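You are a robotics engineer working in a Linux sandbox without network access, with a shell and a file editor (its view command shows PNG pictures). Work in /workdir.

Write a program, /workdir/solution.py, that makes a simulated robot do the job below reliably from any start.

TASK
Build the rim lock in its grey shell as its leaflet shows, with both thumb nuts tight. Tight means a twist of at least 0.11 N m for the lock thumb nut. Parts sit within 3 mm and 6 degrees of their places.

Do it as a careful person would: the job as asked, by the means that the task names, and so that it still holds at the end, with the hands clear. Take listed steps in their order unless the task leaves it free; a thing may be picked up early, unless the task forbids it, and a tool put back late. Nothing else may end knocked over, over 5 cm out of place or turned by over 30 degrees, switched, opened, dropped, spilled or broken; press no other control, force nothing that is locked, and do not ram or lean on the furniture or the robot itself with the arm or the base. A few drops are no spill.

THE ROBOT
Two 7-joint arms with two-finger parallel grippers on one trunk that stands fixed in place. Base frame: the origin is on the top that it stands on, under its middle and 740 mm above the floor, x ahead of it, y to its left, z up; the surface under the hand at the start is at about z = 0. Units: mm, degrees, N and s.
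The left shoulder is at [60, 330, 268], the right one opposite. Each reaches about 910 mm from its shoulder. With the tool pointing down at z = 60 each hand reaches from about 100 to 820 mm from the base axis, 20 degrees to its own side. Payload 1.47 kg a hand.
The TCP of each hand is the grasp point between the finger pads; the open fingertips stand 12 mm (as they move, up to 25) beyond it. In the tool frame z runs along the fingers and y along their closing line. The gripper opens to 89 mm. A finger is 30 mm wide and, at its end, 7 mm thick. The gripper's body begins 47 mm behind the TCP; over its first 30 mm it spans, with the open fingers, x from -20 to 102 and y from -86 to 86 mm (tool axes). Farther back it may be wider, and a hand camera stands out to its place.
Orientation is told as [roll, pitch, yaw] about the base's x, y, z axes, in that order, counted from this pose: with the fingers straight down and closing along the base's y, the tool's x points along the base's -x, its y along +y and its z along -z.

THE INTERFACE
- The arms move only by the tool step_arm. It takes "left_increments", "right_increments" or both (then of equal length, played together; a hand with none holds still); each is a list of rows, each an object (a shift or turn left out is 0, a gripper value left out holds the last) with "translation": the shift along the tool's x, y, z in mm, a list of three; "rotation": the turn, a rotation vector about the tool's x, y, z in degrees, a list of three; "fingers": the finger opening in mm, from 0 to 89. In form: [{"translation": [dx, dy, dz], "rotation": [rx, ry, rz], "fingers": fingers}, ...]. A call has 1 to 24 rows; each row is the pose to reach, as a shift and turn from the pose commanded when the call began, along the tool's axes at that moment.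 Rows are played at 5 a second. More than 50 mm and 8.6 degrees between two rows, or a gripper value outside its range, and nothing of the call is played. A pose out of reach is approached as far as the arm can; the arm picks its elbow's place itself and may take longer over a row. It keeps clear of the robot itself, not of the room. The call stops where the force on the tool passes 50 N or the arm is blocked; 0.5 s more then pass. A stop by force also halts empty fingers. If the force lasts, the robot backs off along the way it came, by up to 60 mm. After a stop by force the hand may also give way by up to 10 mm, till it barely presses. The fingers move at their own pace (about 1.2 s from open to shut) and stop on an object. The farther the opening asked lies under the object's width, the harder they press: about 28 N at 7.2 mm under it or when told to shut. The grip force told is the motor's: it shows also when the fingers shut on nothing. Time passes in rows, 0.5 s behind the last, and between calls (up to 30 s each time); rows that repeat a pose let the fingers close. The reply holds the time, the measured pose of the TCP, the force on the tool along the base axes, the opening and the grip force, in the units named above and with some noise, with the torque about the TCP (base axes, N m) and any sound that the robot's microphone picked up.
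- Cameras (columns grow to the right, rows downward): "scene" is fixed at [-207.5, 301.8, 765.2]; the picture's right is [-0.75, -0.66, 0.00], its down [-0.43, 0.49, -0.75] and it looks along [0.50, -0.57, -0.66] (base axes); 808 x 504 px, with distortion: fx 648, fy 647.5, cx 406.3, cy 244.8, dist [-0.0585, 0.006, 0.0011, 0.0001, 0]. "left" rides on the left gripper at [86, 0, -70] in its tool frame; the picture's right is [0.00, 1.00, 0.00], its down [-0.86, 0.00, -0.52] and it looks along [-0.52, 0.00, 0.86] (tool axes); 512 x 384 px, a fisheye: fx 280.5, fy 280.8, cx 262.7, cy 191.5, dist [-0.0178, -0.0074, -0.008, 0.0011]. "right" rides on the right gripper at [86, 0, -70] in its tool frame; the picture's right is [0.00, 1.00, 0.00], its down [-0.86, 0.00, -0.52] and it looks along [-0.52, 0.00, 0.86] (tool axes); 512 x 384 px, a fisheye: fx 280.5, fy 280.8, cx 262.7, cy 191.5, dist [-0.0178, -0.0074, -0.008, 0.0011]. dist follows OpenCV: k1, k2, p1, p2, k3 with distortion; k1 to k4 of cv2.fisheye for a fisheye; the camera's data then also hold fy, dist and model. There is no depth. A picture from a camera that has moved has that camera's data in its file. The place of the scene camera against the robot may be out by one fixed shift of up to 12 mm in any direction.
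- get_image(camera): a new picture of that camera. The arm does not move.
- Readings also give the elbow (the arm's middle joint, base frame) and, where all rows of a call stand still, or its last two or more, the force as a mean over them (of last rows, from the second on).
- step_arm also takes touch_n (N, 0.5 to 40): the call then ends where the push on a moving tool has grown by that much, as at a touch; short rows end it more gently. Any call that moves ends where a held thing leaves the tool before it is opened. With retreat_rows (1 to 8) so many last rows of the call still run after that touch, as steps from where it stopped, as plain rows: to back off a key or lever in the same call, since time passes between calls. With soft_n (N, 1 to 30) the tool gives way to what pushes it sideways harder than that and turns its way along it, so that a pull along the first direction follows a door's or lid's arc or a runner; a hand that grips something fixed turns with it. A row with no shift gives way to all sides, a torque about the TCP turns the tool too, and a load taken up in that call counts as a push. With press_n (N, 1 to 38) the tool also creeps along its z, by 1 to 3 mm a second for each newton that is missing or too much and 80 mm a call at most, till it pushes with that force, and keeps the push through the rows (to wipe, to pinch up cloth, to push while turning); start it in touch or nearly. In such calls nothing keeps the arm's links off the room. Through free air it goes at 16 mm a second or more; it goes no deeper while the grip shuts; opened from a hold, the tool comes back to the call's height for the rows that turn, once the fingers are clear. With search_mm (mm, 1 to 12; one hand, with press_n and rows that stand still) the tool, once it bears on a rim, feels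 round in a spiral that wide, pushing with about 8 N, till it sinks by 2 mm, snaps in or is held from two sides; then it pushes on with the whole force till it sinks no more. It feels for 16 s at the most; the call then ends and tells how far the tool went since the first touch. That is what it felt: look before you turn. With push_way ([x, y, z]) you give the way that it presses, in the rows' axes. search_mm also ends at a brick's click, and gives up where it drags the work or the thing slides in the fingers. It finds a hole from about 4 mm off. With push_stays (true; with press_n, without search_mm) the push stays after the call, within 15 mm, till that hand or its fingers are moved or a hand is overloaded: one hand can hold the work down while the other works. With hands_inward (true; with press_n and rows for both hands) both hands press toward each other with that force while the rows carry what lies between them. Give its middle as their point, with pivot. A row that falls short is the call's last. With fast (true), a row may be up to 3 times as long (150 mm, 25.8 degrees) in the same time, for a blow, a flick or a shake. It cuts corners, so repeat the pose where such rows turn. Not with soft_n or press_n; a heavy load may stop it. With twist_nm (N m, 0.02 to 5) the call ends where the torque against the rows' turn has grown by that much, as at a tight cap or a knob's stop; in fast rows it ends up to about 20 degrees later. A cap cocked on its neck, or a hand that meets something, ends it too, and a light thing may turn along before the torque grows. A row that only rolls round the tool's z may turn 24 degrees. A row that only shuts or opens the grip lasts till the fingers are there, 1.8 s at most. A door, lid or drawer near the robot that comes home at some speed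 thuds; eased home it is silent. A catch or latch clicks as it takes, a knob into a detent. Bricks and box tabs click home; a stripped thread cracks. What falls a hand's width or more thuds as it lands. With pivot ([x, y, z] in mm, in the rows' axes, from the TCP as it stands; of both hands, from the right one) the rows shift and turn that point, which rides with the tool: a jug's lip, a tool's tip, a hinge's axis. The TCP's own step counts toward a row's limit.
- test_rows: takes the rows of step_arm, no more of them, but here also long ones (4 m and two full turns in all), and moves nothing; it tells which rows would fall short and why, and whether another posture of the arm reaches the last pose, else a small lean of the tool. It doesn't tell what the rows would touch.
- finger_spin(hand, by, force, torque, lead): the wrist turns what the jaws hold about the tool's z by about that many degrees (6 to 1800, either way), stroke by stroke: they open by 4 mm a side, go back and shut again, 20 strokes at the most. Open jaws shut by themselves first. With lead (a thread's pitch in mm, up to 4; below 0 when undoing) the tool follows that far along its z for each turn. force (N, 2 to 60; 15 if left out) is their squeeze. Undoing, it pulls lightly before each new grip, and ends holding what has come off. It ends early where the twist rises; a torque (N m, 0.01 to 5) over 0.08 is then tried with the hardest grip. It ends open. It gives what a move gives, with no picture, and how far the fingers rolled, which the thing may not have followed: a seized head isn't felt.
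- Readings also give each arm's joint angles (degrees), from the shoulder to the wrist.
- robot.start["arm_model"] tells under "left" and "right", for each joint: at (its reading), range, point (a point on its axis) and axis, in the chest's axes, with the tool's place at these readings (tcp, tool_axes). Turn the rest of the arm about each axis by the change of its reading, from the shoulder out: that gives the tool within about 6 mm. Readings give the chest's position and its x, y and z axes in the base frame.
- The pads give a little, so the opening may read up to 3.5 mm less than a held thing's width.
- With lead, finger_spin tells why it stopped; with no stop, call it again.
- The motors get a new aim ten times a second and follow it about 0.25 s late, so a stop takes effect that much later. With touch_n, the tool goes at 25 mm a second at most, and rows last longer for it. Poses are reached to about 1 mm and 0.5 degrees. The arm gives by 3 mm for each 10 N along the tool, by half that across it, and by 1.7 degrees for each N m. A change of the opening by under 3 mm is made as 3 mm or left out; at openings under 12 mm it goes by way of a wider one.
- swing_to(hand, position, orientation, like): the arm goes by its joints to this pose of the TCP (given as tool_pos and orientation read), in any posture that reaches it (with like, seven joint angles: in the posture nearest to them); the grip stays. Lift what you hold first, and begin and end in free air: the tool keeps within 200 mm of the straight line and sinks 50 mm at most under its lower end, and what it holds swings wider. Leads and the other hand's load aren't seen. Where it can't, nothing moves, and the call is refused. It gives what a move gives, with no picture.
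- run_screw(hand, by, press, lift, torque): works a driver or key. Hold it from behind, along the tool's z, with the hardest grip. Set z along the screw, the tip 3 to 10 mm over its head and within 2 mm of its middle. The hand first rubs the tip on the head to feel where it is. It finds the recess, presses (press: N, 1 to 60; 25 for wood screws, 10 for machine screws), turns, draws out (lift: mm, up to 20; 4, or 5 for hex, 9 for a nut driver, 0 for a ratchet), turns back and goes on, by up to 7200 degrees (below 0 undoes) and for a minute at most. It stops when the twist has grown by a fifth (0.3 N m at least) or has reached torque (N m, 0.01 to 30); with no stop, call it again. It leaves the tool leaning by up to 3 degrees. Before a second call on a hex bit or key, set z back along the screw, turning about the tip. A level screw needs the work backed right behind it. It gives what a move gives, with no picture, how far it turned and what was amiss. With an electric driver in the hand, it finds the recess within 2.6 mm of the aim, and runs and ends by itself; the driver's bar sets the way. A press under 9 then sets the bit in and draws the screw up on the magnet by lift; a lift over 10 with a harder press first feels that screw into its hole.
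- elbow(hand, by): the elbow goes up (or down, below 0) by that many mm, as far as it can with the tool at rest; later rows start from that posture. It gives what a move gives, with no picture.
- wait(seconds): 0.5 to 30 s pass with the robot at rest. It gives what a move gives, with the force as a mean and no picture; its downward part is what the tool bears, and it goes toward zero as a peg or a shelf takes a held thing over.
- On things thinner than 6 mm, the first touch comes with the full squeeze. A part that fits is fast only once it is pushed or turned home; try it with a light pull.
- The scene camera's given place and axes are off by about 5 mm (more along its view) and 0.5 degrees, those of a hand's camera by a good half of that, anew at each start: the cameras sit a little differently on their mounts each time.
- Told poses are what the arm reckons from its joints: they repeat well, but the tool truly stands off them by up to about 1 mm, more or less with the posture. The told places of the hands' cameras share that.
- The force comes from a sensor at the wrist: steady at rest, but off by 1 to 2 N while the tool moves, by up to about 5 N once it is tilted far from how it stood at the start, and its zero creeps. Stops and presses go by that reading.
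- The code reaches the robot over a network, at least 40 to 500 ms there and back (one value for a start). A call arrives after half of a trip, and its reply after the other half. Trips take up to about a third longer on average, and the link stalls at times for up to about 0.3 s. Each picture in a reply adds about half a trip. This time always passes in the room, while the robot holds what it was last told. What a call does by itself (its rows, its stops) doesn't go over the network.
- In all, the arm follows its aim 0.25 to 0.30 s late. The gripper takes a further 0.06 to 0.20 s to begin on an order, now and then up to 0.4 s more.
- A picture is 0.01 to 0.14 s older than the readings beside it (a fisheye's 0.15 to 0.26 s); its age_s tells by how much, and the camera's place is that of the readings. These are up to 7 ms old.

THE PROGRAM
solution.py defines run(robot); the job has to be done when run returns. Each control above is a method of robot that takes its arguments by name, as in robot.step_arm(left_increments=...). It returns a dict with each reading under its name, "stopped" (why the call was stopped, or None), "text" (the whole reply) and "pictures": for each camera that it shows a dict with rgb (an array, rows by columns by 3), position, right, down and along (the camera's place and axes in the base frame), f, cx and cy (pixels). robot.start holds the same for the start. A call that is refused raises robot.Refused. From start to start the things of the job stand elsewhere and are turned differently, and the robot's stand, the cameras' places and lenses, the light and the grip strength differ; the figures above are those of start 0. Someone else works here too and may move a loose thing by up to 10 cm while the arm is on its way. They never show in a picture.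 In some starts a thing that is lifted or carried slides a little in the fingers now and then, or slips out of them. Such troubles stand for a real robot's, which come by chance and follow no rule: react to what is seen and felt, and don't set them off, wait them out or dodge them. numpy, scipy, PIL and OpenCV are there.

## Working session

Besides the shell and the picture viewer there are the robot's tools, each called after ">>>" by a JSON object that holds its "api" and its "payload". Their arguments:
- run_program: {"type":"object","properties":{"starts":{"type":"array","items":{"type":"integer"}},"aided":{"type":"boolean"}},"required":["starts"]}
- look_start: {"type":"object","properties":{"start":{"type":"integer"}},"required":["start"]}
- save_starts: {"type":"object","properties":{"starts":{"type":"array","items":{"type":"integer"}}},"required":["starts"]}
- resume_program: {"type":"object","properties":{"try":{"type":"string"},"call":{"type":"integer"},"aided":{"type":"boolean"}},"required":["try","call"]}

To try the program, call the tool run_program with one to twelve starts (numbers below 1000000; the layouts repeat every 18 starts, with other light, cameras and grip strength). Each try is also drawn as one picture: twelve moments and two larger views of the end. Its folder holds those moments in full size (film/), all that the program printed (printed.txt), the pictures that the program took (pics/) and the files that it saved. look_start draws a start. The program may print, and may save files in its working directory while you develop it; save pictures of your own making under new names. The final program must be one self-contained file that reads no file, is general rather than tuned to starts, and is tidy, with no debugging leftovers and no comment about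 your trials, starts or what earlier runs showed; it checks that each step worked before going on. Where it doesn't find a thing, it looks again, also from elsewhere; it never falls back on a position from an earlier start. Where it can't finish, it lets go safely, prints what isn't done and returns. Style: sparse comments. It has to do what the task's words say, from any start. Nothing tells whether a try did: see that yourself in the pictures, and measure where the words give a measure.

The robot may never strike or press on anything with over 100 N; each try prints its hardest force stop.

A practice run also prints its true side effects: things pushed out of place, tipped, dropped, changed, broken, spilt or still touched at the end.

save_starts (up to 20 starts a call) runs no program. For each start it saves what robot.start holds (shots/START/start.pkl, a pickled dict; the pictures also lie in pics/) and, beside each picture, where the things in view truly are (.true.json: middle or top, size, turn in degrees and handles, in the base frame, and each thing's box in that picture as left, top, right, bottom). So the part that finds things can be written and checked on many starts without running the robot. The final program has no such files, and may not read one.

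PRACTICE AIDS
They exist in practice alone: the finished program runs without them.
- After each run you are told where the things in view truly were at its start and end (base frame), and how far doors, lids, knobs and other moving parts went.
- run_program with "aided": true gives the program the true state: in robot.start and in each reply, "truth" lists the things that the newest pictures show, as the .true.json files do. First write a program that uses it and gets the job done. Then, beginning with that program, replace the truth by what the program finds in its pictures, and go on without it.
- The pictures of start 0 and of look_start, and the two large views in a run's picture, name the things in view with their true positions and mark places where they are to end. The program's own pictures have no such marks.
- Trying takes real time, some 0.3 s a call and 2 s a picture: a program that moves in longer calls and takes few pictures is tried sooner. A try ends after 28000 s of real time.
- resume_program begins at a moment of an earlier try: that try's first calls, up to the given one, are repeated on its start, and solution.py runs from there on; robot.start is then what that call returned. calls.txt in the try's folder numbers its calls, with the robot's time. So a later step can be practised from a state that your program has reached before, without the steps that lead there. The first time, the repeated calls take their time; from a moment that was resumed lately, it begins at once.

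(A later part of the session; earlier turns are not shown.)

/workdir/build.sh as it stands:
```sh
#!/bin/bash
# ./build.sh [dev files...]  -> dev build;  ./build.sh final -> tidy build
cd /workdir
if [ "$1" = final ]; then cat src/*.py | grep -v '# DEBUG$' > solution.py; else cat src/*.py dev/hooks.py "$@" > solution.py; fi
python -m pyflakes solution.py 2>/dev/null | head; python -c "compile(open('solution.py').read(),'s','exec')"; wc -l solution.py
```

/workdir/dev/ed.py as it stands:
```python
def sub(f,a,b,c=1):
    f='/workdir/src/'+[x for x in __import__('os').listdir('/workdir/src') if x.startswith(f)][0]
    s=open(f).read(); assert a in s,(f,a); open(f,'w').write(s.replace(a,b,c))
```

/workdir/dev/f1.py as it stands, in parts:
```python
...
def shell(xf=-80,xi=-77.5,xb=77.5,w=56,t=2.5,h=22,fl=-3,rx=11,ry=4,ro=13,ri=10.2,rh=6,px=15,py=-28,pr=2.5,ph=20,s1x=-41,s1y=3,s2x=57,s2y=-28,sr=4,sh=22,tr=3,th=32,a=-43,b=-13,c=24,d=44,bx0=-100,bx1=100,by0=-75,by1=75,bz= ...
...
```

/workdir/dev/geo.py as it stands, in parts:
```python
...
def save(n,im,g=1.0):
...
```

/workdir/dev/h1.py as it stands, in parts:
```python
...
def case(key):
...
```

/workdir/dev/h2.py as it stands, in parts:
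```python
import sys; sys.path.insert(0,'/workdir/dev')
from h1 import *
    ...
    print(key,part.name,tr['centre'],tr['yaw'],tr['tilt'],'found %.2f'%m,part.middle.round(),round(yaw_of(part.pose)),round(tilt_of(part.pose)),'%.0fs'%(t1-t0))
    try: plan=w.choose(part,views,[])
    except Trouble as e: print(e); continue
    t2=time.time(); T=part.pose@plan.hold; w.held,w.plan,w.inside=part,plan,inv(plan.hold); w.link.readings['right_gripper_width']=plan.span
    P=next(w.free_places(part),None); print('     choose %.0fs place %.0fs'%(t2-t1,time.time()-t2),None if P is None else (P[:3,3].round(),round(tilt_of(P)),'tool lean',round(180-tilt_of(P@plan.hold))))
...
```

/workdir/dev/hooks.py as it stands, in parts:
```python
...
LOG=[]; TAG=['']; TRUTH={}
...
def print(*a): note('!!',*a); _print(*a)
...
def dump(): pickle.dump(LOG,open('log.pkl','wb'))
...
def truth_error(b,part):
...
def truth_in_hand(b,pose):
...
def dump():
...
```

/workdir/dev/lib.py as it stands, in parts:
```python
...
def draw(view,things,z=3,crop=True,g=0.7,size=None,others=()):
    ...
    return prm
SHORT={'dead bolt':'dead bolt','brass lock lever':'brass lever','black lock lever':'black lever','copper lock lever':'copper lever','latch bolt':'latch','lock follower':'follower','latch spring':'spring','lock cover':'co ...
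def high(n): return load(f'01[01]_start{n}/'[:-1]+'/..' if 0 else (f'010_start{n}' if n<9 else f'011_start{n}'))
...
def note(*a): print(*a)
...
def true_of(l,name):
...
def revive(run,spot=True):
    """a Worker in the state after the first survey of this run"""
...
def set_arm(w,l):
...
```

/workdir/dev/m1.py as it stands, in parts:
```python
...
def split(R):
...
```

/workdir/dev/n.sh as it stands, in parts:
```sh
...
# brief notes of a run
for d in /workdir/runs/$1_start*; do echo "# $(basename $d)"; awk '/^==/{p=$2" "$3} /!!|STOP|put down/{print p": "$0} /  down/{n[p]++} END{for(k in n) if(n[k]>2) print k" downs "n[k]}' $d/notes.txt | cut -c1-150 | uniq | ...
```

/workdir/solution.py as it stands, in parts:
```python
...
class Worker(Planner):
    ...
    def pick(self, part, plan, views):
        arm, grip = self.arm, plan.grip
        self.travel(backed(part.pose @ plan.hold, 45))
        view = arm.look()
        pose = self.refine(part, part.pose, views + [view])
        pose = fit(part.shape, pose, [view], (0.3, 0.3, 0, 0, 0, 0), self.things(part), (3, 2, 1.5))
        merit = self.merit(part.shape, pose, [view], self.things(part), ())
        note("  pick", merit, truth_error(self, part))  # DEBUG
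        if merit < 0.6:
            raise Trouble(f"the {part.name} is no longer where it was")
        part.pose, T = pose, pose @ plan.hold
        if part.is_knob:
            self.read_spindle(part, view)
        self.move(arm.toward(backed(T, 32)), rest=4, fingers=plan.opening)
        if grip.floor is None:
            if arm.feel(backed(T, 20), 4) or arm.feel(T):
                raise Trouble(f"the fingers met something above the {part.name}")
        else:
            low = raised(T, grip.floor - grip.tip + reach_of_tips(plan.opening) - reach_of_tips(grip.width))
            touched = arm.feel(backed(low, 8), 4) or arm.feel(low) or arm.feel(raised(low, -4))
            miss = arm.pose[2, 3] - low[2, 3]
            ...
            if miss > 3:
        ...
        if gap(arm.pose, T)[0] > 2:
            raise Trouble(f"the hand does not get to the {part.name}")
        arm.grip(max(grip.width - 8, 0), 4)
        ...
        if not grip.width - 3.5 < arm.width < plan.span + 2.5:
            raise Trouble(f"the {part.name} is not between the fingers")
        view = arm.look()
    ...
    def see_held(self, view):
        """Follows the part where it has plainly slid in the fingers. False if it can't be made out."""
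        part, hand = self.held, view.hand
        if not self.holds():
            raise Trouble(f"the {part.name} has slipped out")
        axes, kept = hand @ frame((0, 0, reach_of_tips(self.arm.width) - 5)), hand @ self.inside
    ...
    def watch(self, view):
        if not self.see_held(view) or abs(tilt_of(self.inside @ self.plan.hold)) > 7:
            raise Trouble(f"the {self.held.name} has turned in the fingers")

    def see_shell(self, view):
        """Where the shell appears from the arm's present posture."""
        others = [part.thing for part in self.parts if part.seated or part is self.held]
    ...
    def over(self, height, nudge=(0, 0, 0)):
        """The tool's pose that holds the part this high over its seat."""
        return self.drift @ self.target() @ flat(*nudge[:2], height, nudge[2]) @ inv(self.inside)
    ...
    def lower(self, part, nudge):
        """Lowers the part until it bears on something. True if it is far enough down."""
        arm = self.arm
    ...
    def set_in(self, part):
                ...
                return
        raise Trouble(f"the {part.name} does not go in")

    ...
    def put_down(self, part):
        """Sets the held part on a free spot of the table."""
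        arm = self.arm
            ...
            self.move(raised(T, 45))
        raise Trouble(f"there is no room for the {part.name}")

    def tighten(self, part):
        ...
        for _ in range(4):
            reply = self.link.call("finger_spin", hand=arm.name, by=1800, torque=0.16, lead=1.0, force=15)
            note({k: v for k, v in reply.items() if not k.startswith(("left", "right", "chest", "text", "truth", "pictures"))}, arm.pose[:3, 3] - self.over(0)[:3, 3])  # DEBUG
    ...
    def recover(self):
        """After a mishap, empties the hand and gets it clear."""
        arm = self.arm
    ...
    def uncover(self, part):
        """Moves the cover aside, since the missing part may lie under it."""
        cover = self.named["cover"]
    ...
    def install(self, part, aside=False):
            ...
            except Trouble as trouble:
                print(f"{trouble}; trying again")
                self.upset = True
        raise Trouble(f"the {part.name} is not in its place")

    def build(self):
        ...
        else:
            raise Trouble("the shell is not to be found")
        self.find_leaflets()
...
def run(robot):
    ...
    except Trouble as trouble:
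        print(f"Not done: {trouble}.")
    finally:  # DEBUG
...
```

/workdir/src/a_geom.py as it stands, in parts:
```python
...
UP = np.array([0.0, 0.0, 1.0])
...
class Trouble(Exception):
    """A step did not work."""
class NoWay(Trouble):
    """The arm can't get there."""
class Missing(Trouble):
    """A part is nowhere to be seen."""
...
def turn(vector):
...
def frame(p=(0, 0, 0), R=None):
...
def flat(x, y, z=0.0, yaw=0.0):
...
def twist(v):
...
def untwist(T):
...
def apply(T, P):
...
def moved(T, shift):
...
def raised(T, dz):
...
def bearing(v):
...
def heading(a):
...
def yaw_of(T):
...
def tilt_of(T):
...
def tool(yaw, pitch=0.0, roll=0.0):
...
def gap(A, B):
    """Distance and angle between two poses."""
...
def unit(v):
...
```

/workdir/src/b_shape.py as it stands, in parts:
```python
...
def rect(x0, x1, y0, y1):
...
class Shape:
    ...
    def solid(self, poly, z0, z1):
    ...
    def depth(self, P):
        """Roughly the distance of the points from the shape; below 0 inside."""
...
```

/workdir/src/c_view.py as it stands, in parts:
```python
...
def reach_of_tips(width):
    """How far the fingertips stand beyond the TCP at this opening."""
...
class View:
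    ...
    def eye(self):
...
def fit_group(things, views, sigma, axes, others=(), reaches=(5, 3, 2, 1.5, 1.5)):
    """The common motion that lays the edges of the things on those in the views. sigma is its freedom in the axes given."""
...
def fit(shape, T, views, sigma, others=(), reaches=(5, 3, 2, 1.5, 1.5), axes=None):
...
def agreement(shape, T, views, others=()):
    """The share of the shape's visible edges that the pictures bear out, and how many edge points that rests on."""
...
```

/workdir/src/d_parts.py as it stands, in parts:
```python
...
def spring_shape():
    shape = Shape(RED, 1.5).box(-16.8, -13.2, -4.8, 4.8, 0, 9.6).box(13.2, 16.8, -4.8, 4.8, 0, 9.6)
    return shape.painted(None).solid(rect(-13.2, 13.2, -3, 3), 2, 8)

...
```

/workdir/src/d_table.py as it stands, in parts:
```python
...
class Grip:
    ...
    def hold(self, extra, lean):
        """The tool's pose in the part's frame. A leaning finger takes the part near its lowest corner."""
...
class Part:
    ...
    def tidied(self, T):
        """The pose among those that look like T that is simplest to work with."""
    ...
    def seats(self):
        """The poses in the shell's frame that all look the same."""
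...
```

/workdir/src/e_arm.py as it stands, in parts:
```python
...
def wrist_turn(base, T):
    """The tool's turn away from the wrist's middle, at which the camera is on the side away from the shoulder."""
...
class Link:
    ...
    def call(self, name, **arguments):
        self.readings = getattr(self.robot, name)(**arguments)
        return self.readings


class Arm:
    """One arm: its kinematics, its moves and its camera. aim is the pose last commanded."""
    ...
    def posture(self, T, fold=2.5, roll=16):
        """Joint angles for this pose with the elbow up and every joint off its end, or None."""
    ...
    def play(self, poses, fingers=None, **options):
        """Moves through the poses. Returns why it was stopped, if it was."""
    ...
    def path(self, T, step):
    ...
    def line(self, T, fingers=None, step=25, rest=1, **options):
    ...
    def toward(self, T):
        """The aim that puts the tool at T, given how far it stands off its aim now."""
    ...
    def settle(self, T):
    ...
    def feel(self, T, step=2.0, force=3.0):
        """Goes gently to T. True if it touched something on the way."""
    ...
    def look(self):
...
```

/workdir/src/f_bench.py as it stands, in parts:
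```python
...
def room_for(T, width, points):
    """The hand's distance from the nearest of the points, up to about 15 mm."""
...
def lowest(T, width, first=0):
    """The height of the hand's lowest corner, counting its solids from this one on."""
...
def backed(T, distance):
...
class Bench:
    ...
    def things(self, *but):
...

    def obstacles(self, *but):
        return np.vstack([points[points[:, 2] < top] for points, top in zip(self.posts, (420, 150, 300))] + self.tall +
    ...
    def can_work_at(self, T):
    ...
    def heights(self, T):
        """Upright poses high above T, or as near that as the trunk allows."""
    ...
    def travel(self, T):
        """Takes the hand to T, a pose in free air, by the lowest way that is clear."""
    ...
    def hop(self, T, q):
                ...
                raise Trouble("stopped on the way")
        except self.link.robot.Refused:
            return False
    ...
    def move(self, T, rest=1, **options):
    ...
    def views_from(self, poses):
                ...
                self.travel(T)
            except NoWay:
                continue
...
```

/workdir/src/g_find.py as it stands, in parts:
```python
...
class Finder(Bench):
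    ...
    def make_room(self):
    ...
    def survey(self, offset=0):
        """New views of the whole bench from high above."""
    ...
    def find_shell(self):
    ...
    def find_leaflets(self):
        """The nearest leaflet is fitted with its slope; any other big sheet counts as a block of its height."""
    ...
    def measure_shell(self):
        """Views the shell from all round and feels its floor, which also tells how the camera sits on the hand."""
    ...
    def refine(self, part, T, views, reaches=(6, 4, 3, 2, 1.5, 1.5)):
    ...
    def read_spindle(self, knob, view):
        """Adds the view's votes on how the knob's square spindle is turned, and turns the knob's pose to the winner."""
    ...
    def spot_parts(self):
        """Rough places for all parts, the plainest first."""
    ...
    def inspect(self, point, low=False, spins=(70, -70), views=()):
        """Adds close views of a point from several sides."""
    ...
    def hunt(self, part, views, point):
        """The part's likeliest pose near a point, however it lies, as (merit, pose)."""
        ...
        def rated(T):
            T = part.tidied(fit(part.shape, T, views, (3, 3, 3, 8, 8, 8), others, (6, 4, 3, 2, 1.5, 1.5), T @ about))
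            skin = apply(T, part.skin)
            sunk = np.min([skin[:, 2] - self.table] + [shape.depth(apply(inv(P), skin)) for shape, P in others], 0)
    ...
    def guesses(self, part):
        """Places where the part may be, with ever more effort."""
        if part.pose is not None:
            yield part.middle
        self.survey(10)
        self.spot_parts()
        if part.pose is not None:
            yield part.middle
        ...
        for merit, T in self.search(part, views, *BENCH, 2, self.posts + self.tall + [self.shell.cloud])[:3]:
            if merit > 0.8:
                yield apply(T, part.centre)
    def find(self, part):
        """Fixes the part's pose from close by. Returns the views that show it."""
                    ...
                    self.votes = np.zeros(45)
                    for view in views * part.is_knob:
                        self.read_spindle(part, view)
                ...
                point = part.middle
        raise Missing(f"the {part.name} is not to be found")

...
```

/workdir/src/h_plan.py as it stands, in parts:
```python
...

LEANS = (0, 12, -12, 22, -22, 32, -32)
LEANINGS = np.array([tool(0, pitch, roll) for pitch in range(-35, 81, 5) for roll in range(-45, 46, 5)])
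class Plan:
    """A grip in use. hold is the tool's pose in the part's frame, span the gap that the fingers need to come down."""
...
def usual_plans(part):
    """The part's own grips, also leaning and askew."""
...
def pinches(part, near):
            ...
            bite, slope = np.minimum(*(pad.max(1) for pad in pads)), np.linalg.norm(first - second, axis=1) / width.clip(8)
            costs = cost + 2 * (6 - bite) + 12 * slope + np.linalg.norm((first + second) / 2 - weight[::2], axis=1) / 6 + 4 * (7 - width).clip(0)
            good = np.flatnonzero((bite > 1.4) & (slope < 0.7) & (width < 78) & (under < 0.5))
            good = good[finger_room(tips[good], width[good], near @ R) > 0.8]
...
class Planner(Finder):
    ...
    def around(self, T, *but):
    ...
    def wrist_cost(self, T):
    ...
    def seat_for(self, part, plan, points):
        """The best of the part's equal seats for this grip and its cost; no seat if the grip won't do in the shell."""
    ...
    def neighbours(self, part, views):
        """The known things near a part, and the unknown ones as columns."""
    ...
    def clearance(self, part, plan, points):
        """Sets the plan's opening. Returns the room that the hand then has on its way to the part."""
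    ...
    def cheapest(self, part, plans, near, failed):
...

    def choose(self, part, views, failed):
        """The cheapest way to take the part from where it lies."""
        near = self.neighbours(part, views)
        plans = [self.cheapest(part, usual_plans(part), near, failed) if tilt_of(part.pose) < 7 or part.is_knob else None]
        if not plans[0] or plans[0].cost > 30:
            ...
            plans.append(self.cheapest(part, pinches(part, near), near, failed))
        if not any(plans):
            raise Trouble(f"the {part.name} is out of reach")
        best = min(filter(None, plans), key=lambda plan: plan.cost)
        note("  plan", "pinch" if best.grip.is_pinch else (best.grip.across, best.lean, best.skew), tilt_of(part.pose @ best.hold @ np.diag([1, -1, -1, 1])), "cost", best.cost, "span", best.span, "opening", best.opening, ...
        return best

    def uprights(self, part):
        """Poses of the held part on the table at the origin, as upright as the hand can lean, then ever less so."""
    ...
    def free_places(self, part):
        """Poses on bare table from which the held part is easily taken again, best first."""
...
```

View /workdir/v/a.png

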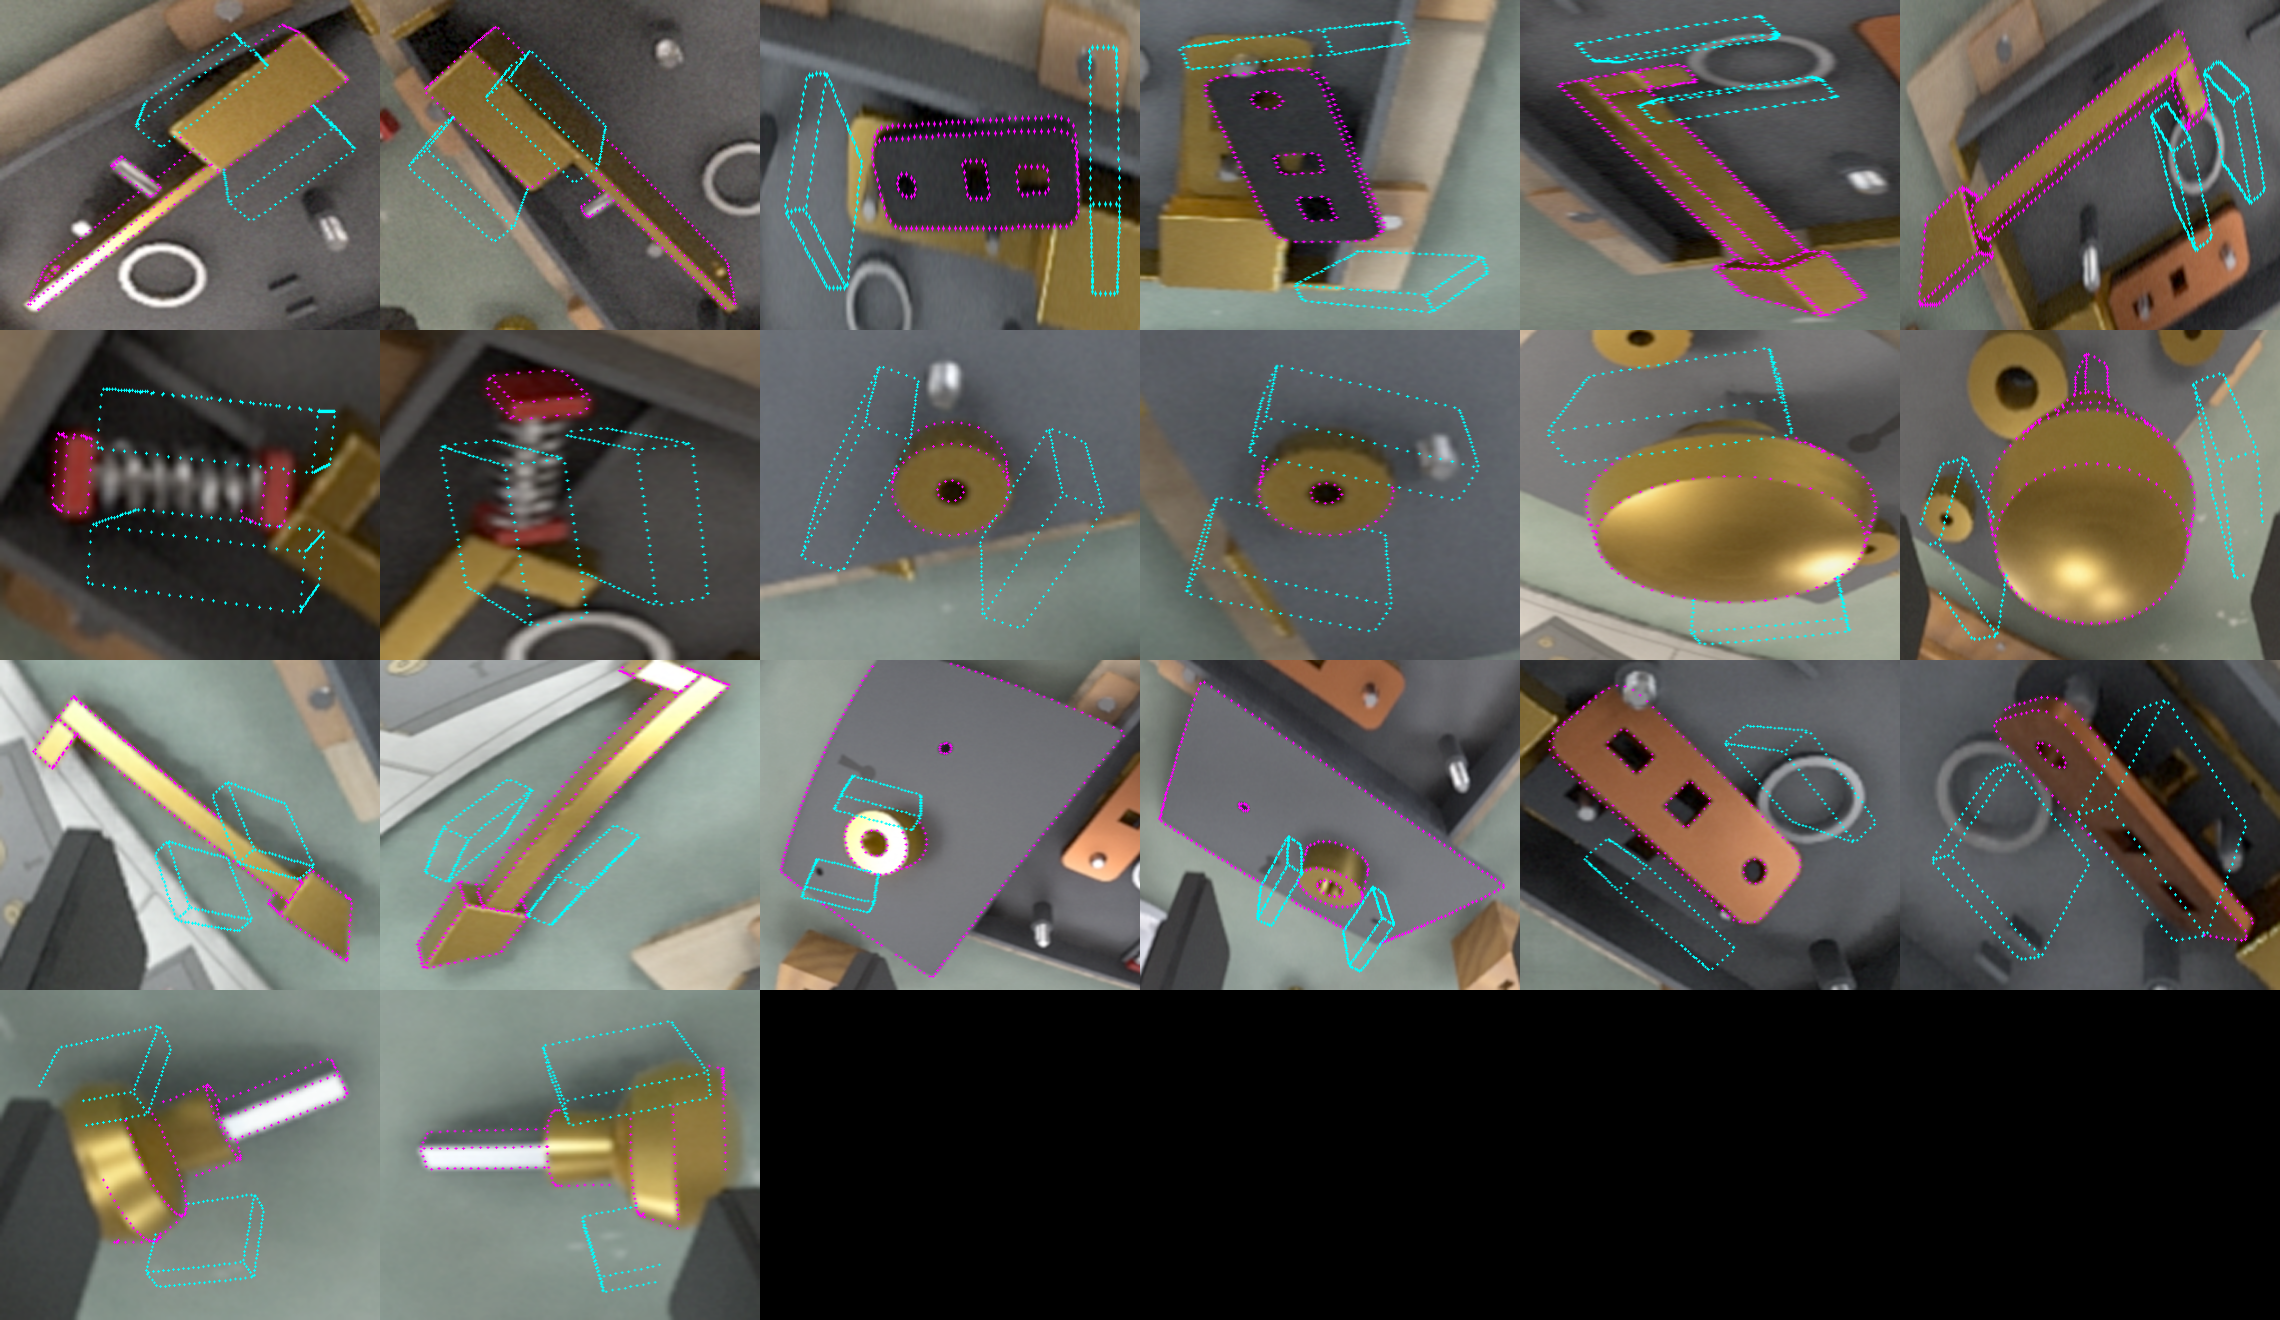

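```bash
cd /workdir && python - <<'E'
import sys; sys.path.insert(0,'dev')
from ed import sub
sub('h_','LEANS = (0, 12, -12, 22, -22, 32, -32)','LEANS = (0, 12, -12, 22, -22, 32, -32, 42, -42)')
sub('h_','''            costs = cost + 2 * (6 - bite) + 12 * slope + np.linalg.norm((first + second) / 2 - weight[::2], axis=1) / 6 + 4 * (7 - width).clip(0)
''','''            lever = np.linalg.norm(np.insert((first + second) / 2, 1, tips[:, 1], 1) - weight, axis=1)
            costs = cost + 2 * (6 - bite) + 12 * slope + lever / 6 + 4 * (7 - width).clip(0)
''')
sub('h_','''    def choose(self, part, views, failed):
        """The cheapest way to take the part from where it lies."""
        near = self.neighbours(part, views)
''','''    def choose(self, part, near, failed):
        """The cheapest way to take the part from where it lies, or None."""
''')
sub('h_','''        if not any(plans):
            raise Trouble(f"the {part.name} is out of reach")
        best = min(filter(None, plans), key=lambda plan: plan.cost)
        note(''','''        best = min(filter(None, plans), key=lambda plan: plan.cost, default=None)
        best and note(''')
sub('h_','''    def uprights(self, part):''','''    def drag_for(self, part, near, veer):
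        """A pose of the shut fingertips on top of the part, and the shift that draws it away from what hems it in."""
        skin, near = apply(part.pose, part.skin), near[near[:, 2] > part.bottom + 2]
        close = near[part.shape.depth(apply(inv(part.pose), near)) < 12]
        away = unit(skin[spatial.cKDTree(skin).query(close)[1]] - close).sum(0)
        shift, best = heading(bearing(away) + veer) * 16, None
        for point, yaw, lean in itertools.product(np.random.default_rng(0).permutation(skin)[:30], range(0, 360, 45), (0, 20)):
            R = tool(yaw_of(part.pose) + yaw, lean)
            q = (skin - point) @ R
            top = q[(np.abs(q[:, 0]) < 14) & (np.abs(q[:, 1]) < 7), 2].min()
            T = backed(frame(point, R), reach_of_tips(0) - top)
            room = min(room_for(pose, 0, near) for pose in (backed(T, -2), moved(T, shift / 2), moved(T, shift)))
            cost = np.linalg.norm(point - part.middle) / 10 + lean / 10 - 2 * min(room, 3) + self.wrist_cost(T)
            if room > 0 and (not best or cost < best[0]) and self.can_work_at(T):
                best = cost, T
        if not best:
            raise Trouble(f"the {part.name} is out of reach")
        return best[1], shift

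    def uprights(self, part):''')
sub('d_p','solid(rect(-13.2, 13.2, -3, 3), 2, 8)','solid(rect(-13.2, 13.2, -4.2, 4.2), 0.6, 9)')
sub('g_','''            T = part.tidied(fit(part.shape, T, views, (3, 3, 3, 8, 8, 8), others, (6, 4, 3, 2, 1.5, 1.5), T @ about))
''','''            for reaches in ((6, 4, 3), (3, 2, 1.5, 1.5)):
                T = part.tidied(fit(part.shape, T, views, (3, 3, 3, 8, 8, 8 * (part.period > 90)), others, reaches, T @ about))
''')
sub('g_','''        if part.pose is not None:
            yield part.middle
        self.survey(10)''','''        if part.pose is not None:
            yield part.middle
        if part.fallen:
            yield apply(self.shell.pose, (0, 0, 10))
        self.survey(10)''')
sub('g_','if merit > 0.8:','if merit > 0.45:')
sub('g_','''                    for view in views * part.is_knob:''','''                    for view in views * (part.is_knob and tilt_of(part.pose) < 20):''')
sub('e_','''        self.readings = getattr(self.robot, name)(**arguments)
        return''','''        try:
            self.readings = getattr(self.robot, name)(**arguments)
        except self.robot.Refused as refusal:
            raise NoWay("the robot refuses the move") from refusal
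        return''')
sub('f_b','except self.link.robot.Refused:','except NoWay:')
E
cat > src/i_work.py <<'E'
# ---------------------------------------------------------------- taking up and putting down

class Picker(Planner):
    """Takes parts up, keeps an eye on them and puts them down."""

    def holds(self):
        return self.held is not None and self.arm.width > max(self.plan.grip.width - 4, 0.6)

    def approach(self, part, plan, views):
        """Brings the hand over the part and looks once more. Returns the pose to grip at."""
        self.travel(backed(part.pose @ plan.hold, 45))
        view, others = self.arm.look(), self.things(part)
        pose = fit(part.shape, self.refine(part, part.pose, views + [view]), [view], (0.3, 0.3, 0, 0, 0, 0), others, (3, 2, 1.5), frame())
        merit = self.merit(part.shape, pose, [view], others, ())
        note("  pick", merit, truth_error(self, part))  # DEBUG
        if merit < 0.6 - 0.3 * plan.grip.is_pinch:
            raise Trouble(f"the {part.name} is no longer where it was")
        part.pose = pose
        if part.is_knob and tilt_of(pose) < 20:
            self.read_spindle(part, view)
        return pose @ plan.hold

    def descend(self, part, plan, T):
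        """Feels the way down round the part. Returns the pose to grip at, put right by the touch."""
        arm, grip = self.arm, plan.grip
        self.move(arm.toward(backed(T, 32)), rest=4, fingers=plan.opening)
        if grip.floor is None:
            if arm.feel(backed(T, 20), 4) or arm.feel(T):
                note("  touch", gap(arm.pose, T)[0])  # DEBUG
                if gap(arm.pose, T)[0] > 3 * grip.is_pinch:
                    raise Trouble(f"the fingers met something above the {part.name}")
                return backed(arm.pose, 0.3)
            return T
        low = raised(T, grip.floor - grip.tip + reach_of_tips(plan.opening) - reach_of_tips(grip.width))
        touched = arm.feel(backed(low, 8), 4) or arm.feel(low) or (not self.is_in_shell(part) and arm.feel(raised(low, -4)))
        miss = arm.pose[2, 3] - low[2, 3]
        note("  floor", touched, miss)  # DEBUG
        if miss > 3:
            raise Trouble(f"the fingers met something above the {part.name}")
        if touched and not plan.lean:
            part.pose, T = raised(part.pose, miss), raised(T, miss)
        return T

    def pick(self, part, plan, views):
        arm, grip = self.arm, plan.grip
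        T = self.descend(part, plan, self.approach(part, plan, views))
        arm.settle(T)
        if gap(arm.pose, T)[0] > 2 + grip.is_pinch:
            raise Trouble(f"the hand does not get to the {part.name}")
        arm.grip(0 if grip.is_pinch else max(grip.width - 8, 0), 4)
        note("  width", arm.width)  # DEBUG
        if not (min(max(grip.width - 3.5, 0.6), 4) if grip.is_pinch else grip.width - 3.5) < arm.width < plan.span + 2.5 + 4 * grip.is_pinch:
            raise Trouble(f"the {part.name} is not between the fingers")
        self.held, self.plan = part, plan
        if grip.is_pinch:
            grip.width, self.inside = arm.width, inv(plan.hold)
        else:
            self.see_grip(part, plan, arm.look())

    def see_grip(self, part, plan, view):
        """Finds how the shutting fingers have shifted the part."""
        axes = flat(*apply(view.hand, UP * reach_of_tips(view.width)), bearing(view.hand[:3, 1]) - 90)
        tilt, spin = part.tilts / 3, (1.5 + abs(plan.skew) / 4) * (part.period > 90 or tilt_of(part.pose) > 20)
        poses = [fit(part.shape, axes @ flat(0, 0, 0, a) @ inv(axes) @ part.pose, [view], (0.1, 0.5, 0, tilt, tilt, spin), axes=axes,
                     reaches=(4, 3, 2, 1.5)) for a in {0, plan.skew / 2, plan.skew}]
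        part.pose = max(poses, key=lambda pose: agreement(part.shape, pose, [view])[0])
        if part.is_knob:
            self.read_spindle(part, view)
        self.inside, self.match = inv(view.hand) @ part.pose, agreement(part.shape, part.pose, [view])[0]
        note("  gripped", self.match, truth_in_hand(self, part.pose))  # DEBUG

    def lift(self):
        arm = self.arm
        if self.plan.grip.is_pinch or self.is_in_shell(self.held):
            self.move(raised(arm.aim, 25), rest=0, step=5, touch_n=20)
            self.move(raised(arm.aim, 25), rest=0)
        else:
            self.move(raised(arm.aim, 8), rest=0, step=8)
            self.move(backed(arm.aim, 40), rest=0)

    def see_held(self, view):
        """Follows the part where it has plainly slid in the fingers. False if it can't be made out."""
        part, hand = self.held, view.hand
        if not self.holds():
            raise Trouble(f"the {part.name} has slipped out")
        axes, kept = hand @ frame((0, 0, reach_of_tips(self.arm.width) - 5 - 9 * part.is_knob)), hand @ self.inside
        part.pose, best = kept, agreement(part.shape, kept, [view])[0]
        wide = part.length > 140
        sigma, reaches = ((3, 1, 2, 3, 3, 3), (12, 9, 6, 4, 3, 2, 1.5)) if wide else ((2, 0.3, 0.3, 0.3, 2, 0.3), (6, 4, 3, 2, 1.5, 1.5))
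        starts = [(x, 0, z, 0, a, 0) for z, x, a in itertools.product((0, 2, 4.5), (0, 3, -3), (0, 5, -5))]
        if part.is_knob:
            sigma, starts = (1, 0.5, 1, 2, 3, 0), [(0, 0, z, b, a, 0) for z, b, a in itertools.product((0, 2, 4.5), (0, 4, -4), (0, 5, -5, 11, -11))]
        for k, start in enumerate(starts):
            if k and best > 0.75 * self.match:
                break
            pose = fit(part.shape, axes @ twist(np.array(start)) @ inv(axes) @ kept, [view], sigma, axes=axes, reaches=reaches)
            match = agreement(part.shape, pose, [view])[0]
            if match > max(best + 0.12, 0.75 * self.match * (k > 0)) and np.abs(apply(pose, part.skin) - apply(kept, part.skin)).max() > 1.2 - wide:
                part.pose, best = pose, match
            note("    in hand", k, best, match, untwist(inv(axes) @ pose @ inv(kept) @ axes), part.pose is not kept, truth_in_hand(self, part.pose)) if k == 0 or part.pose is pose else 0  # DEBUG
        if part.is_knob and part.pose[2, 3] > 55:
            self.read_spindle(part, view)
        self.inside = inv(hand) @ part.pose
        return best > 0.5 * self.match

    def let_go(self, pose, spare):
        arm, part = self.arm, self.held
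        arm.play([raised(arm.aim, 0.3)] * 4, max(arm.width, self.plan.grip.width) + 2 * spare)
        self.held, part.pose = None, pose
        self.back_off()

    def back_off(self):
        arm = self.arm
        arm.aim = arm.pose
        arm.line(backed(arm.aim, 48), rest=0, step=12)
        arm.line(raised(arm.aim, max(0, 50 - lowest(arm.aim, 89))), 89, rest=0)

    def put_down(self, part):
        """Sets the held part on a free spot of the table."""
        arm = self.arm
        if not self.plan.grip.is_pinch and not self.see_held(arm.look()):
            self.inside = inv(self.plan.hold)
        for P in itertools.islice(self.free_places(part), 12):
            T = raised(P, self.table) @ inv(self.inside)
            try:
                self.travel(raised(T, 55))
            except NoWay:
                continue
            if not arm.feel(raised(T, 10), 4):
                arm.feel(raised(T, -5 - 10 * self.plan.grip.is_pinch))
            note("  put down", P[:2, 3], tilt_of(P), arm.pose[2, 3] - T[2, 3])  # DEBUG
            if arm.pose[2, 3] < T[2, 3] + 15 + 25 * self.plan.grip.is_pinch:
                part.fallen |= self.plan.grip.is_pinch
                return self.let_go(P, 5 + 7 * self.plan.grip.is_pinch)
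            self.move(raised(T, 55))
        raise Trouble(f"there is no room for the {part.name}")

    def drag(self, part, near, veer):
        """Draws a part that can't be gripped a little way with the fingertips."""
        arm = self.arm
        T, shift = self.drag_for(part, near, veer)
        note("  drag", T[:3, 3], shift)  # DEBUG
        arm.grip(0, 1)
        self.travel(backed(T, 45))
        part.fallen = True
        if arm.feel(backed(T, 8), 4) or arm.feel(backed(T, -12)):
            arm.line(moved(arm.aim, shift), step=2, rest=0, press_n=4)
        self.back_off()

    def recover(self):
        """After a mishap, empties the hand and gets it clear."""
        arm = self.arm
        arm.aim = arm.pose
        if self.holds():
            arm.line(raised(arm.aim, max(0, 58 - apply(arm.aim @ self.inside, self.held.skin)[:, 2].min())), step=10)
            return self.put_down(self.held)
        if self.held:
            part, self.held = self.held, None
            part.pose, part.fallen = flat(*(apply(arm.pose @ self.inside, part.centre) - part.centre)[:2], 10), True
        if arm.aim[2, 3] < 100:
            arm.grip(arm.width + 6, 3)
            self.back_off()
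        arm.grip(89, 1)


# ---------------------------------------------------------------- building the lock

NUDGES = [(0, 0, 0)] + [(x * r, y * r, 0) for r in (0.8, 1.5) for x, y in ((0, 1), (0, -1), (1, 0), (-1, 0))]
TWISTS = [(0, 0, 0), (0, 0, 7), (0, 0, -7)] + NUDGES[1:5] + [(0, 0, a * side) for a in (15, 23, 31, 39) for side in (1, -1)]
TIGHT = 0.16


class Worker(Picker):
    """Sets the parts in, one after the other."""

    upset = uncovered = False

    def watch(self, view):
        if not self.see_held(view) or tilt_of(self.inside @ self.plan.hold) > 7 + 10 * self.held.is_knob:
            raise Trouble(f"the {self.held.name} has turned in the fingers")

    def see_shell(self, view):
        """Where the shell appears from the arm's present posture."""
        others = [part.thing for part in self.parts if part.seated or part is self.held]
        self.drift = fit_group([self.shell.thing], [view], (0.3, 0.3, 0, 0, 0, 0.05), self.shell.pose, others, (3, 2, 1.5))
        note("    shell", untwist(inv(self.shell.pose) @ self.drift @ self.shell.pose), agreement(self.shell.shape, self.drift @ self.shell.pose, [view], others))  # DEBUG

    def target(self):
        part, seat = self.held, self.plan.seat
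        if part.is_knob:
            follower = self.named["follower"]
            return follower.pose @ inv(follower.seat) @ seat
        return self.shell.pose @ seat

    def over(self, height, nudge=(0, 0, 0)):
        """The tool's pose that holds the part this high over its seat."""
        return self.drift @ self.target() @ flat(*nudge[:2], height, nudge[2]) @ inv(self.inside)

    def line_up(self, heights):
        arm = self.arm
        for k, height in enumerate(heights):
            self.move(arm.toward(self.over(height)), rest=0)
            view = arm.look()
            self.watch(view)
            self.see_shell(view)
            if k and gap(arm.pose, self.over(height))[0] < 0.5:
                break
        arm.settle(self.over(heights[-1]))

    def height(self):
        return self.arm.pose[2, 3] - self.over(0)[2, 3]

    def lower(self, part, nudge):
        """Lowers the part until it bears on something. True if it is far enough down."""
        arm = self.arm
        for force in (3, 5):
            arm.feel(self.over(-3, nudge), force=force)
            note("  down", nudge, self.height(), untwist(inv(self.over(0, nudge)) @ arm.pose)[:2], arm.force)  # DEBUG
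            if not self.holds():
                raise Trouble(f"the {part.name} has slipped out")
            if self.height() < part.drop + 2.4:
                return True
        return False

    def set_in(self, part):
        arm, near = self.arm, part.clears + 4
        self.drift = np.eye(4)
        self.travel(self.over(max(near + 15, 45 - part.seat[2, 3])))
        self.line_up((near + 15, near, near))
        for k, nudge in enumerate(TWISTS if part.is_knob else NUDGES):
            if k:
                self.move(raised(arm.aim, 3), step=3)
                if k % 2:
                    self.watch(arm.look())
                arm.settle(self.over(self.height(), nudge))
            if self.lower(part, nudge):
                return
        raise Trouble(f"the {part.name} does not go in")

    def tighten(self, nut):
        arm, seat = self.arm, self.shell.pose @ nut.seat
        self.held, nut.pose = None, seat
        for _ in range(5):
            reply = self.link.call("finger_spin", hand=arm.name, by=1800, torque=TIGHT, lead=1.0, force=15)
            note("  spin", reply["stopped"], reply.get("fingers rolled"), arm.pose[:3, 3] - (seat @ self.plan.hold)[:3, 3], [l for l in reply["text"].split("\n") if "sound" in l])  # DEBUG
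            if reply["stopped"] or arm.pose[2, 3] < (seat @ self.plan.hold)[2, 3] - 4:
                break
        if "torque asked for" not in (reply["stopped"] or ""):
            raise Trouble(f"the {nut.name} is not tight")
        self.back_off()

    def offset(self, part):
        """How far the part is from the nearest of its seats: across, in height and in degrees."""
        errors = [untwist(inv(self.shell.pose @ seat @ frame(part.centre)) @ part.pose @ frame(part.centre)) for seat in part.seats()]
        error = min(errors, key=lambda error: np.linalg.norm(error[3:]))
        return np.linalg.norm(error[:2]), abs(error[2]), np.linalg.norm(error[3:5 if part.is_nut else 6])

    def sits(self, part):
        across, height, angle = self.offset(part)
        return np.hypot(across, height) < 2.3 and height < 1.8 and angle < 4.8

    def check(self, part, views):
        """Whether the views show the part in its place."""
        others = self.things(part)
        sigma = (2, 2, 0.7, 1, 1, 4 * (not part.is_nut))
        part.pose = fit(part.shape, part.pose, views, sigma, others, (5, 4, 3, 2, 1.5, 1.5), part.pose @ frame(part.centre))
        merit = self.merit(part.shape, part.pose, views, others, ())
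        note("  check", part.name, self.offset(part), merit, agreement(part.shape, part.pose, views, others), truth_error(self, part))  # DEBUG
        part.seated = self.sits(part) and merit > 0.65
        part.fallen |= not part.seated
        return part.seated

    def uncover(self, part):
        """Moves the cover aside, since the missing part may lie under it."""
        cover = self.named["cover"]
        if self.uncovered or cover.seated or cover.pose is None:
            raise Missing(f"the {part.name} is not to be found")
        self.uncovered, spot = True, cover.middle
        self.install(cover, aside=True)
        part.pose = flat(*spot[:2])

    def attempt(self, part, aside, failed):
        """Takes the part one step nearer to its place. True once it is there."""
        before, views = part.pose, self.find(part)
        if self.sits(part) and not part.is_nut:
            part.seated = True
            return True
        if before is None or gap(before, part.pose)[0] > 5:
            failed.clear()
        near, (across, height, angle) = self.neighbours(part, views), self.offset(part)
        plan, on_stud = self.choose(part, near, failed), part.is_nut and across < 2.5 and height < 8 and angle < 4
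        if not plan or (plan.cost > 55 + 100 * part.is_knob and self.drags % 3 < 2 and self.is_in_shell(part)):
            self.drags += 1
            self.drag(part, near, (0, 50, -50, 100, -100)[self.drags % 5 - 1])
            return False
        self.drags = 0
        failed.append(plan.hold)
        self.pick(part, plan, views)
        failed.clear()
        if not on_stud:
            self.lift()
            if plan.seat is None or aside:
                self.put_down(part)
                return aside
            self.set_in(part)
        if part.is_nut:
            self.tighten(part)
        else:
            self.let_go(self.target(), plan.grip.spare)
        return self.check(part, self.inspect(part.middle))

    def install(self, part, aside=False):
        failed, self.drags = [], 0
        for _ in range(20):
            try:
                if self.upset:
                    self.recover()
                    self.upset = False
                if self.attempt(part, aside, failed):
                    return
            except Missing:
                self.uncover(part)
            except Trouble as trouble:
                print(f"{trouble}; trying again")
                self.upset = True
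        raise Trouble(f"the {part.name} is not in its place")

    def review(self, parts):
        """Sets in again what later work has disturbed."""
        for _ in range(3):
            views = self.inspect(apply(self.shell.pose, (0, 0, 15)), spins=(90, 0, -90))
            loose = [part for part in parts if not self.check(part, views)]
            if not loose:
                return
            for part in loose:
                self.install(part)
        raise Trouble("the parts don't stay in their places")

    def build(self):
        self.make_room()
        for offset in (0, 15, -15):
            self.survey(offset)
            if self.find_shell():
                break
        else:
            raise Trouble("the shell is not to be found")
        self.find_leaflets()
        self.measure_shell()
        self.spot_parts()
        for k, part in enumerate(self.parts):
            note("==", part.name, self.link.readings["time_s"], len(LOG)); TAG[0] = part.name  # DEBUG
            if part.name == "cover":
                self.review([self.parts[0], *self.parts[3:k]])
            self.install(part)

    def finish(self):
        """Leaves the hand empty and well clear of the work."""
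        try:
            if self.upset or self.held:
                self.recover()
            self.move(raised(self.arm.aim, max(0, 170 - self.arm.aim[2, 3])))
        except Trouble as trouble:
            print(f"{trouble}.")
        undone = [part.name for part in self.parts if not part.seated]
        print(f"Not in place: {', '.join(undone)}." if undone else "The lock is built and both thumb nuts are tight.")


def run(robot):
    worker = Worker(robot)
    try:
        worker.build()
    except Trouble as trouble:
        print(f"Stopping: {trouble}.")
    finally:  # DEBUG
        dump()  # DEBUG
    worker.finish()
E
python - <<'E'
import sys; sys.path.insert(0,'/workdir/dev')
from ed import sub
sub('f_b','''    def obstacles(self, *but):''','''    def is_in_shell(self, part):
        return np.all(np.abs(apply(inv(self.shell.pose), part.middle)[:2]) < (85, 60))

    def obstacles(self, *but):''')
sub('i_','''(3, 2, 1.5), frame())''','''(3, 2, 1.5), frame(part.middle))''')
E
sed -i 's/try: plan=w.choose(part,views,\[\])/try: near=w.neighbours(part,views); plan=w.choose(part,near,[]); assert plan or not print(w.drag_for(part,near,0))/; s/except Trouble as e/except (Trouble,AssertionError) as e/' dev/h2.py; sed -i 's/    t2=time.time(); T=/    if not plan: continue\n    t2=time.time(); T=/' dev/h2.py
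./build.sh; (timeout 400 python -u dev/h2.py 2 4 7 k > /tmp/o1 2>&1; cat /tmp/o1 | cut -c1-170)
cat > dev/h3.py <<'E'
import sys; sys.path.insert(0,'/workdir/dev')
from lib import *
import lib
L,w=revive('020_start11',False); k=w.parts[-1]; w.votes=np.zeros(45); LOG=L; lib.truth_error=lambda *a:''; truth_error=lib.truth_error
exec("truth_in_hand=lambda b,p:(apply(p,k.centre),tilt_of(p))",dict(vars(lib),k=k),vars(lib))
k.pose=flat(359.7,-582.5,0.8,30); w.held=k; w.plan=Plan(k.grips[0],k.grips[0].hold(225,0),46.8,0); w.inside=inv(L[134]['view'].hand)@k.pose; w.match=0.65
set_arm(w,L[135]); print(w.see_held(L[135]['view']),true_of(L[135],'door knob'))
save('a',draw(L[135]['view'],[k.thing],size=700))
E
python dev/h3.py
```

```text
1983 solution.py
2 black lever [308.0, -242.0, 30.0] -90.0 32 found 1.38 [ 307. -242.   30.] -90 32 6s
(array([[  -0.  ,    1.  ,    0.  ,  318.34],
       [   1.  ,    0.  ,    0.  , -243.73],
       [   0.  ,    0.  ,   -1.  ,   61.54],
       [   0.  ,    0.  ,    0.  ,    1.  ]]), array([-14.34,  -7.09,   0.  ]))
4 latch bolt [381.0, -205.0, 43.0] -89.0 40 found 1.66 [ 380. -206.   42.] -89 38 8s
  plan pinch 1.2074182697257333e-06 cost 24.463773394371778 span 30.7752685546875 opening 40.7752685546875 seat False
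     choose 2s place 1s (array([ 117., -611.,    0.]), 0, 'tool lean', 38)
7 latch spring [336.0, -403.0, 32.0] -66.0 26 found 1.71 [ 336. -403.   32.] 114 25 5s
  plan pinch 21.593080559102308 cost 26.365337577749322 span 9.599998474121094 opening 12.599998474121094 seat False
     choose 2s place 1s (array([ 138., -698.,    0.]), 0, 'tool lean', 13)
k knob [43.0, -555.0, 15.0] -165.0 72 found 1.33 [  43. -555.   15.] 15 72 3s
  plan pinch 8.537736462515939e-07 cost 109.85148750722256 span 44.599998474121094 opening 54.599998474121094 seat False
     choose 18s place 0s (array([ -28., -720.,    2.]), 37, 'tool lean', 35)
    in hand 0 0.4411318044283165 0.4411318044283165 [ 0.21 -0.35  0.91 -1.13  0.63  0.  ] True (array([ 353.99, -261.37,  114.11]), np.float64(1.6073691655431963))
    in hand 1 0.6995156985452505 0.6995156985452505 [ 0.07 -0.09  0.91 -3.91  0.53 -0.21] True (array([ 354.85, -262.42,  114.18]), np.float64(4.258782948350357))
    spindle -8 
True [{'name': 'door knob', 'centre': [355.0, -263.0, 113.0], 'size': [47.0, 47.0, 75.0], 'yaw': -180.0, 'tilt': 5, 'foot_top_z': [73.0, 153.0]}]
```

```bash
cd /workdir && cat > dev/h4.py <<'E'
import sys; sys.path.insert(0,'/workdir/dev')
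from h1 import *
w,part,views,tr=case('k'); w.clears_body=lambda *a:True
m,part.pose=w.hunt(part,views,np.array(tr['centre'])); print(part.pose, bearing(part.middle-w.arm.base))
near=w.neighbours(part,views); inside=w.around(w.shell.pose,part)
for plan in usual_plans(part):
    T=part.pose@plan.hold
    if T[2,2]<-0.42 and abs(T[2,1])<0.1: print(plan.lean,round(180-tilt_of(T)),'low',lowest(T,46,4).round(),lowest(T,56).round(),'room',round(w.clearance(part,plan,near)),round(room_for(T,plan.opening,apply(part.pose,part.skin)),1),'wrist',round(wrist_turn(w.arm.base,T)),w.arm.posture(T,0,0),w.can_work_at(T),w.seat_for(part,plan,inside)[1])
# coverage over directions
for a in range(0,360,20):
    part.pose=flat(*(w.arm.base+heading(-75)*380)[:2],0,a)@frame((0,0,3.7),turn([0,72,0]))@flat(0,0,0,90); part.pose=part.tidied(part.pose)
    p=w.cheapest(part,usual_plans(part),np.zeros((1,3)),[]); print(a,p and (p.lean,round(p.cost),round(wrist_turn(w.arm.base,part.pose@p.hold))),end=' | ')
E
python dev/h4.py
```

```text
[[   0.97   -0.08   -0.24   52.54]
 [   0.26    0.3     0.92 -589.43]
 [   0.     -0.95    0.31    3.86]
 [   0.      0.      0.      1.  ]] -94.18661012668844
12 60 low -37.0 -37.0 room -43 3.7 wrist -125 None False 0.11017781193329237
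-12 60 low 22.0 4.0 room -43 3.7 wrist 55 None False 0.07457543666653696
22 50 low -16.0 -16.0 room -31 3.7 wrist -131 None False 0.13173296178345956
-22 50 low 29.0 4.0 room -31 3.7 wrist 49 None False 0.06480807259876119
32 40 low 8.0 6.0 room -10 3.7 wrist -139 None False 1.0260068954596226
-32 40 low 36.0 6.0 room -10 3.7 wrist 41 None False 0.05681395278253307
42 30 low 34.0 9.0 room -4 3.7 wrist -146 None False 1.1509079378831535
-42 30 low 44.0 9.0 room 12 6.2 wrist 34 None False 0.050446385040683106
0 (-32, 13, -126) | 20 (-32, 12, -109) | 40 (-32, 11, -91) | 60 (-42, 13, -59) | 80 None | 100 None | 120 None | 140 (-42, 12, 47) | 160 (-32, 11, 80) | 180 (-32, 12, 100) | 200 (-32, 12, 118) | 220 (42, 13, -38) | 240 (42, 13, -22) | 260 (42, 13, -7) | 280 (42, 13, 8) | 300 (42, 13, 22) | 320 (42, 13, 37) | 340 (42, 13, 52) | 
```

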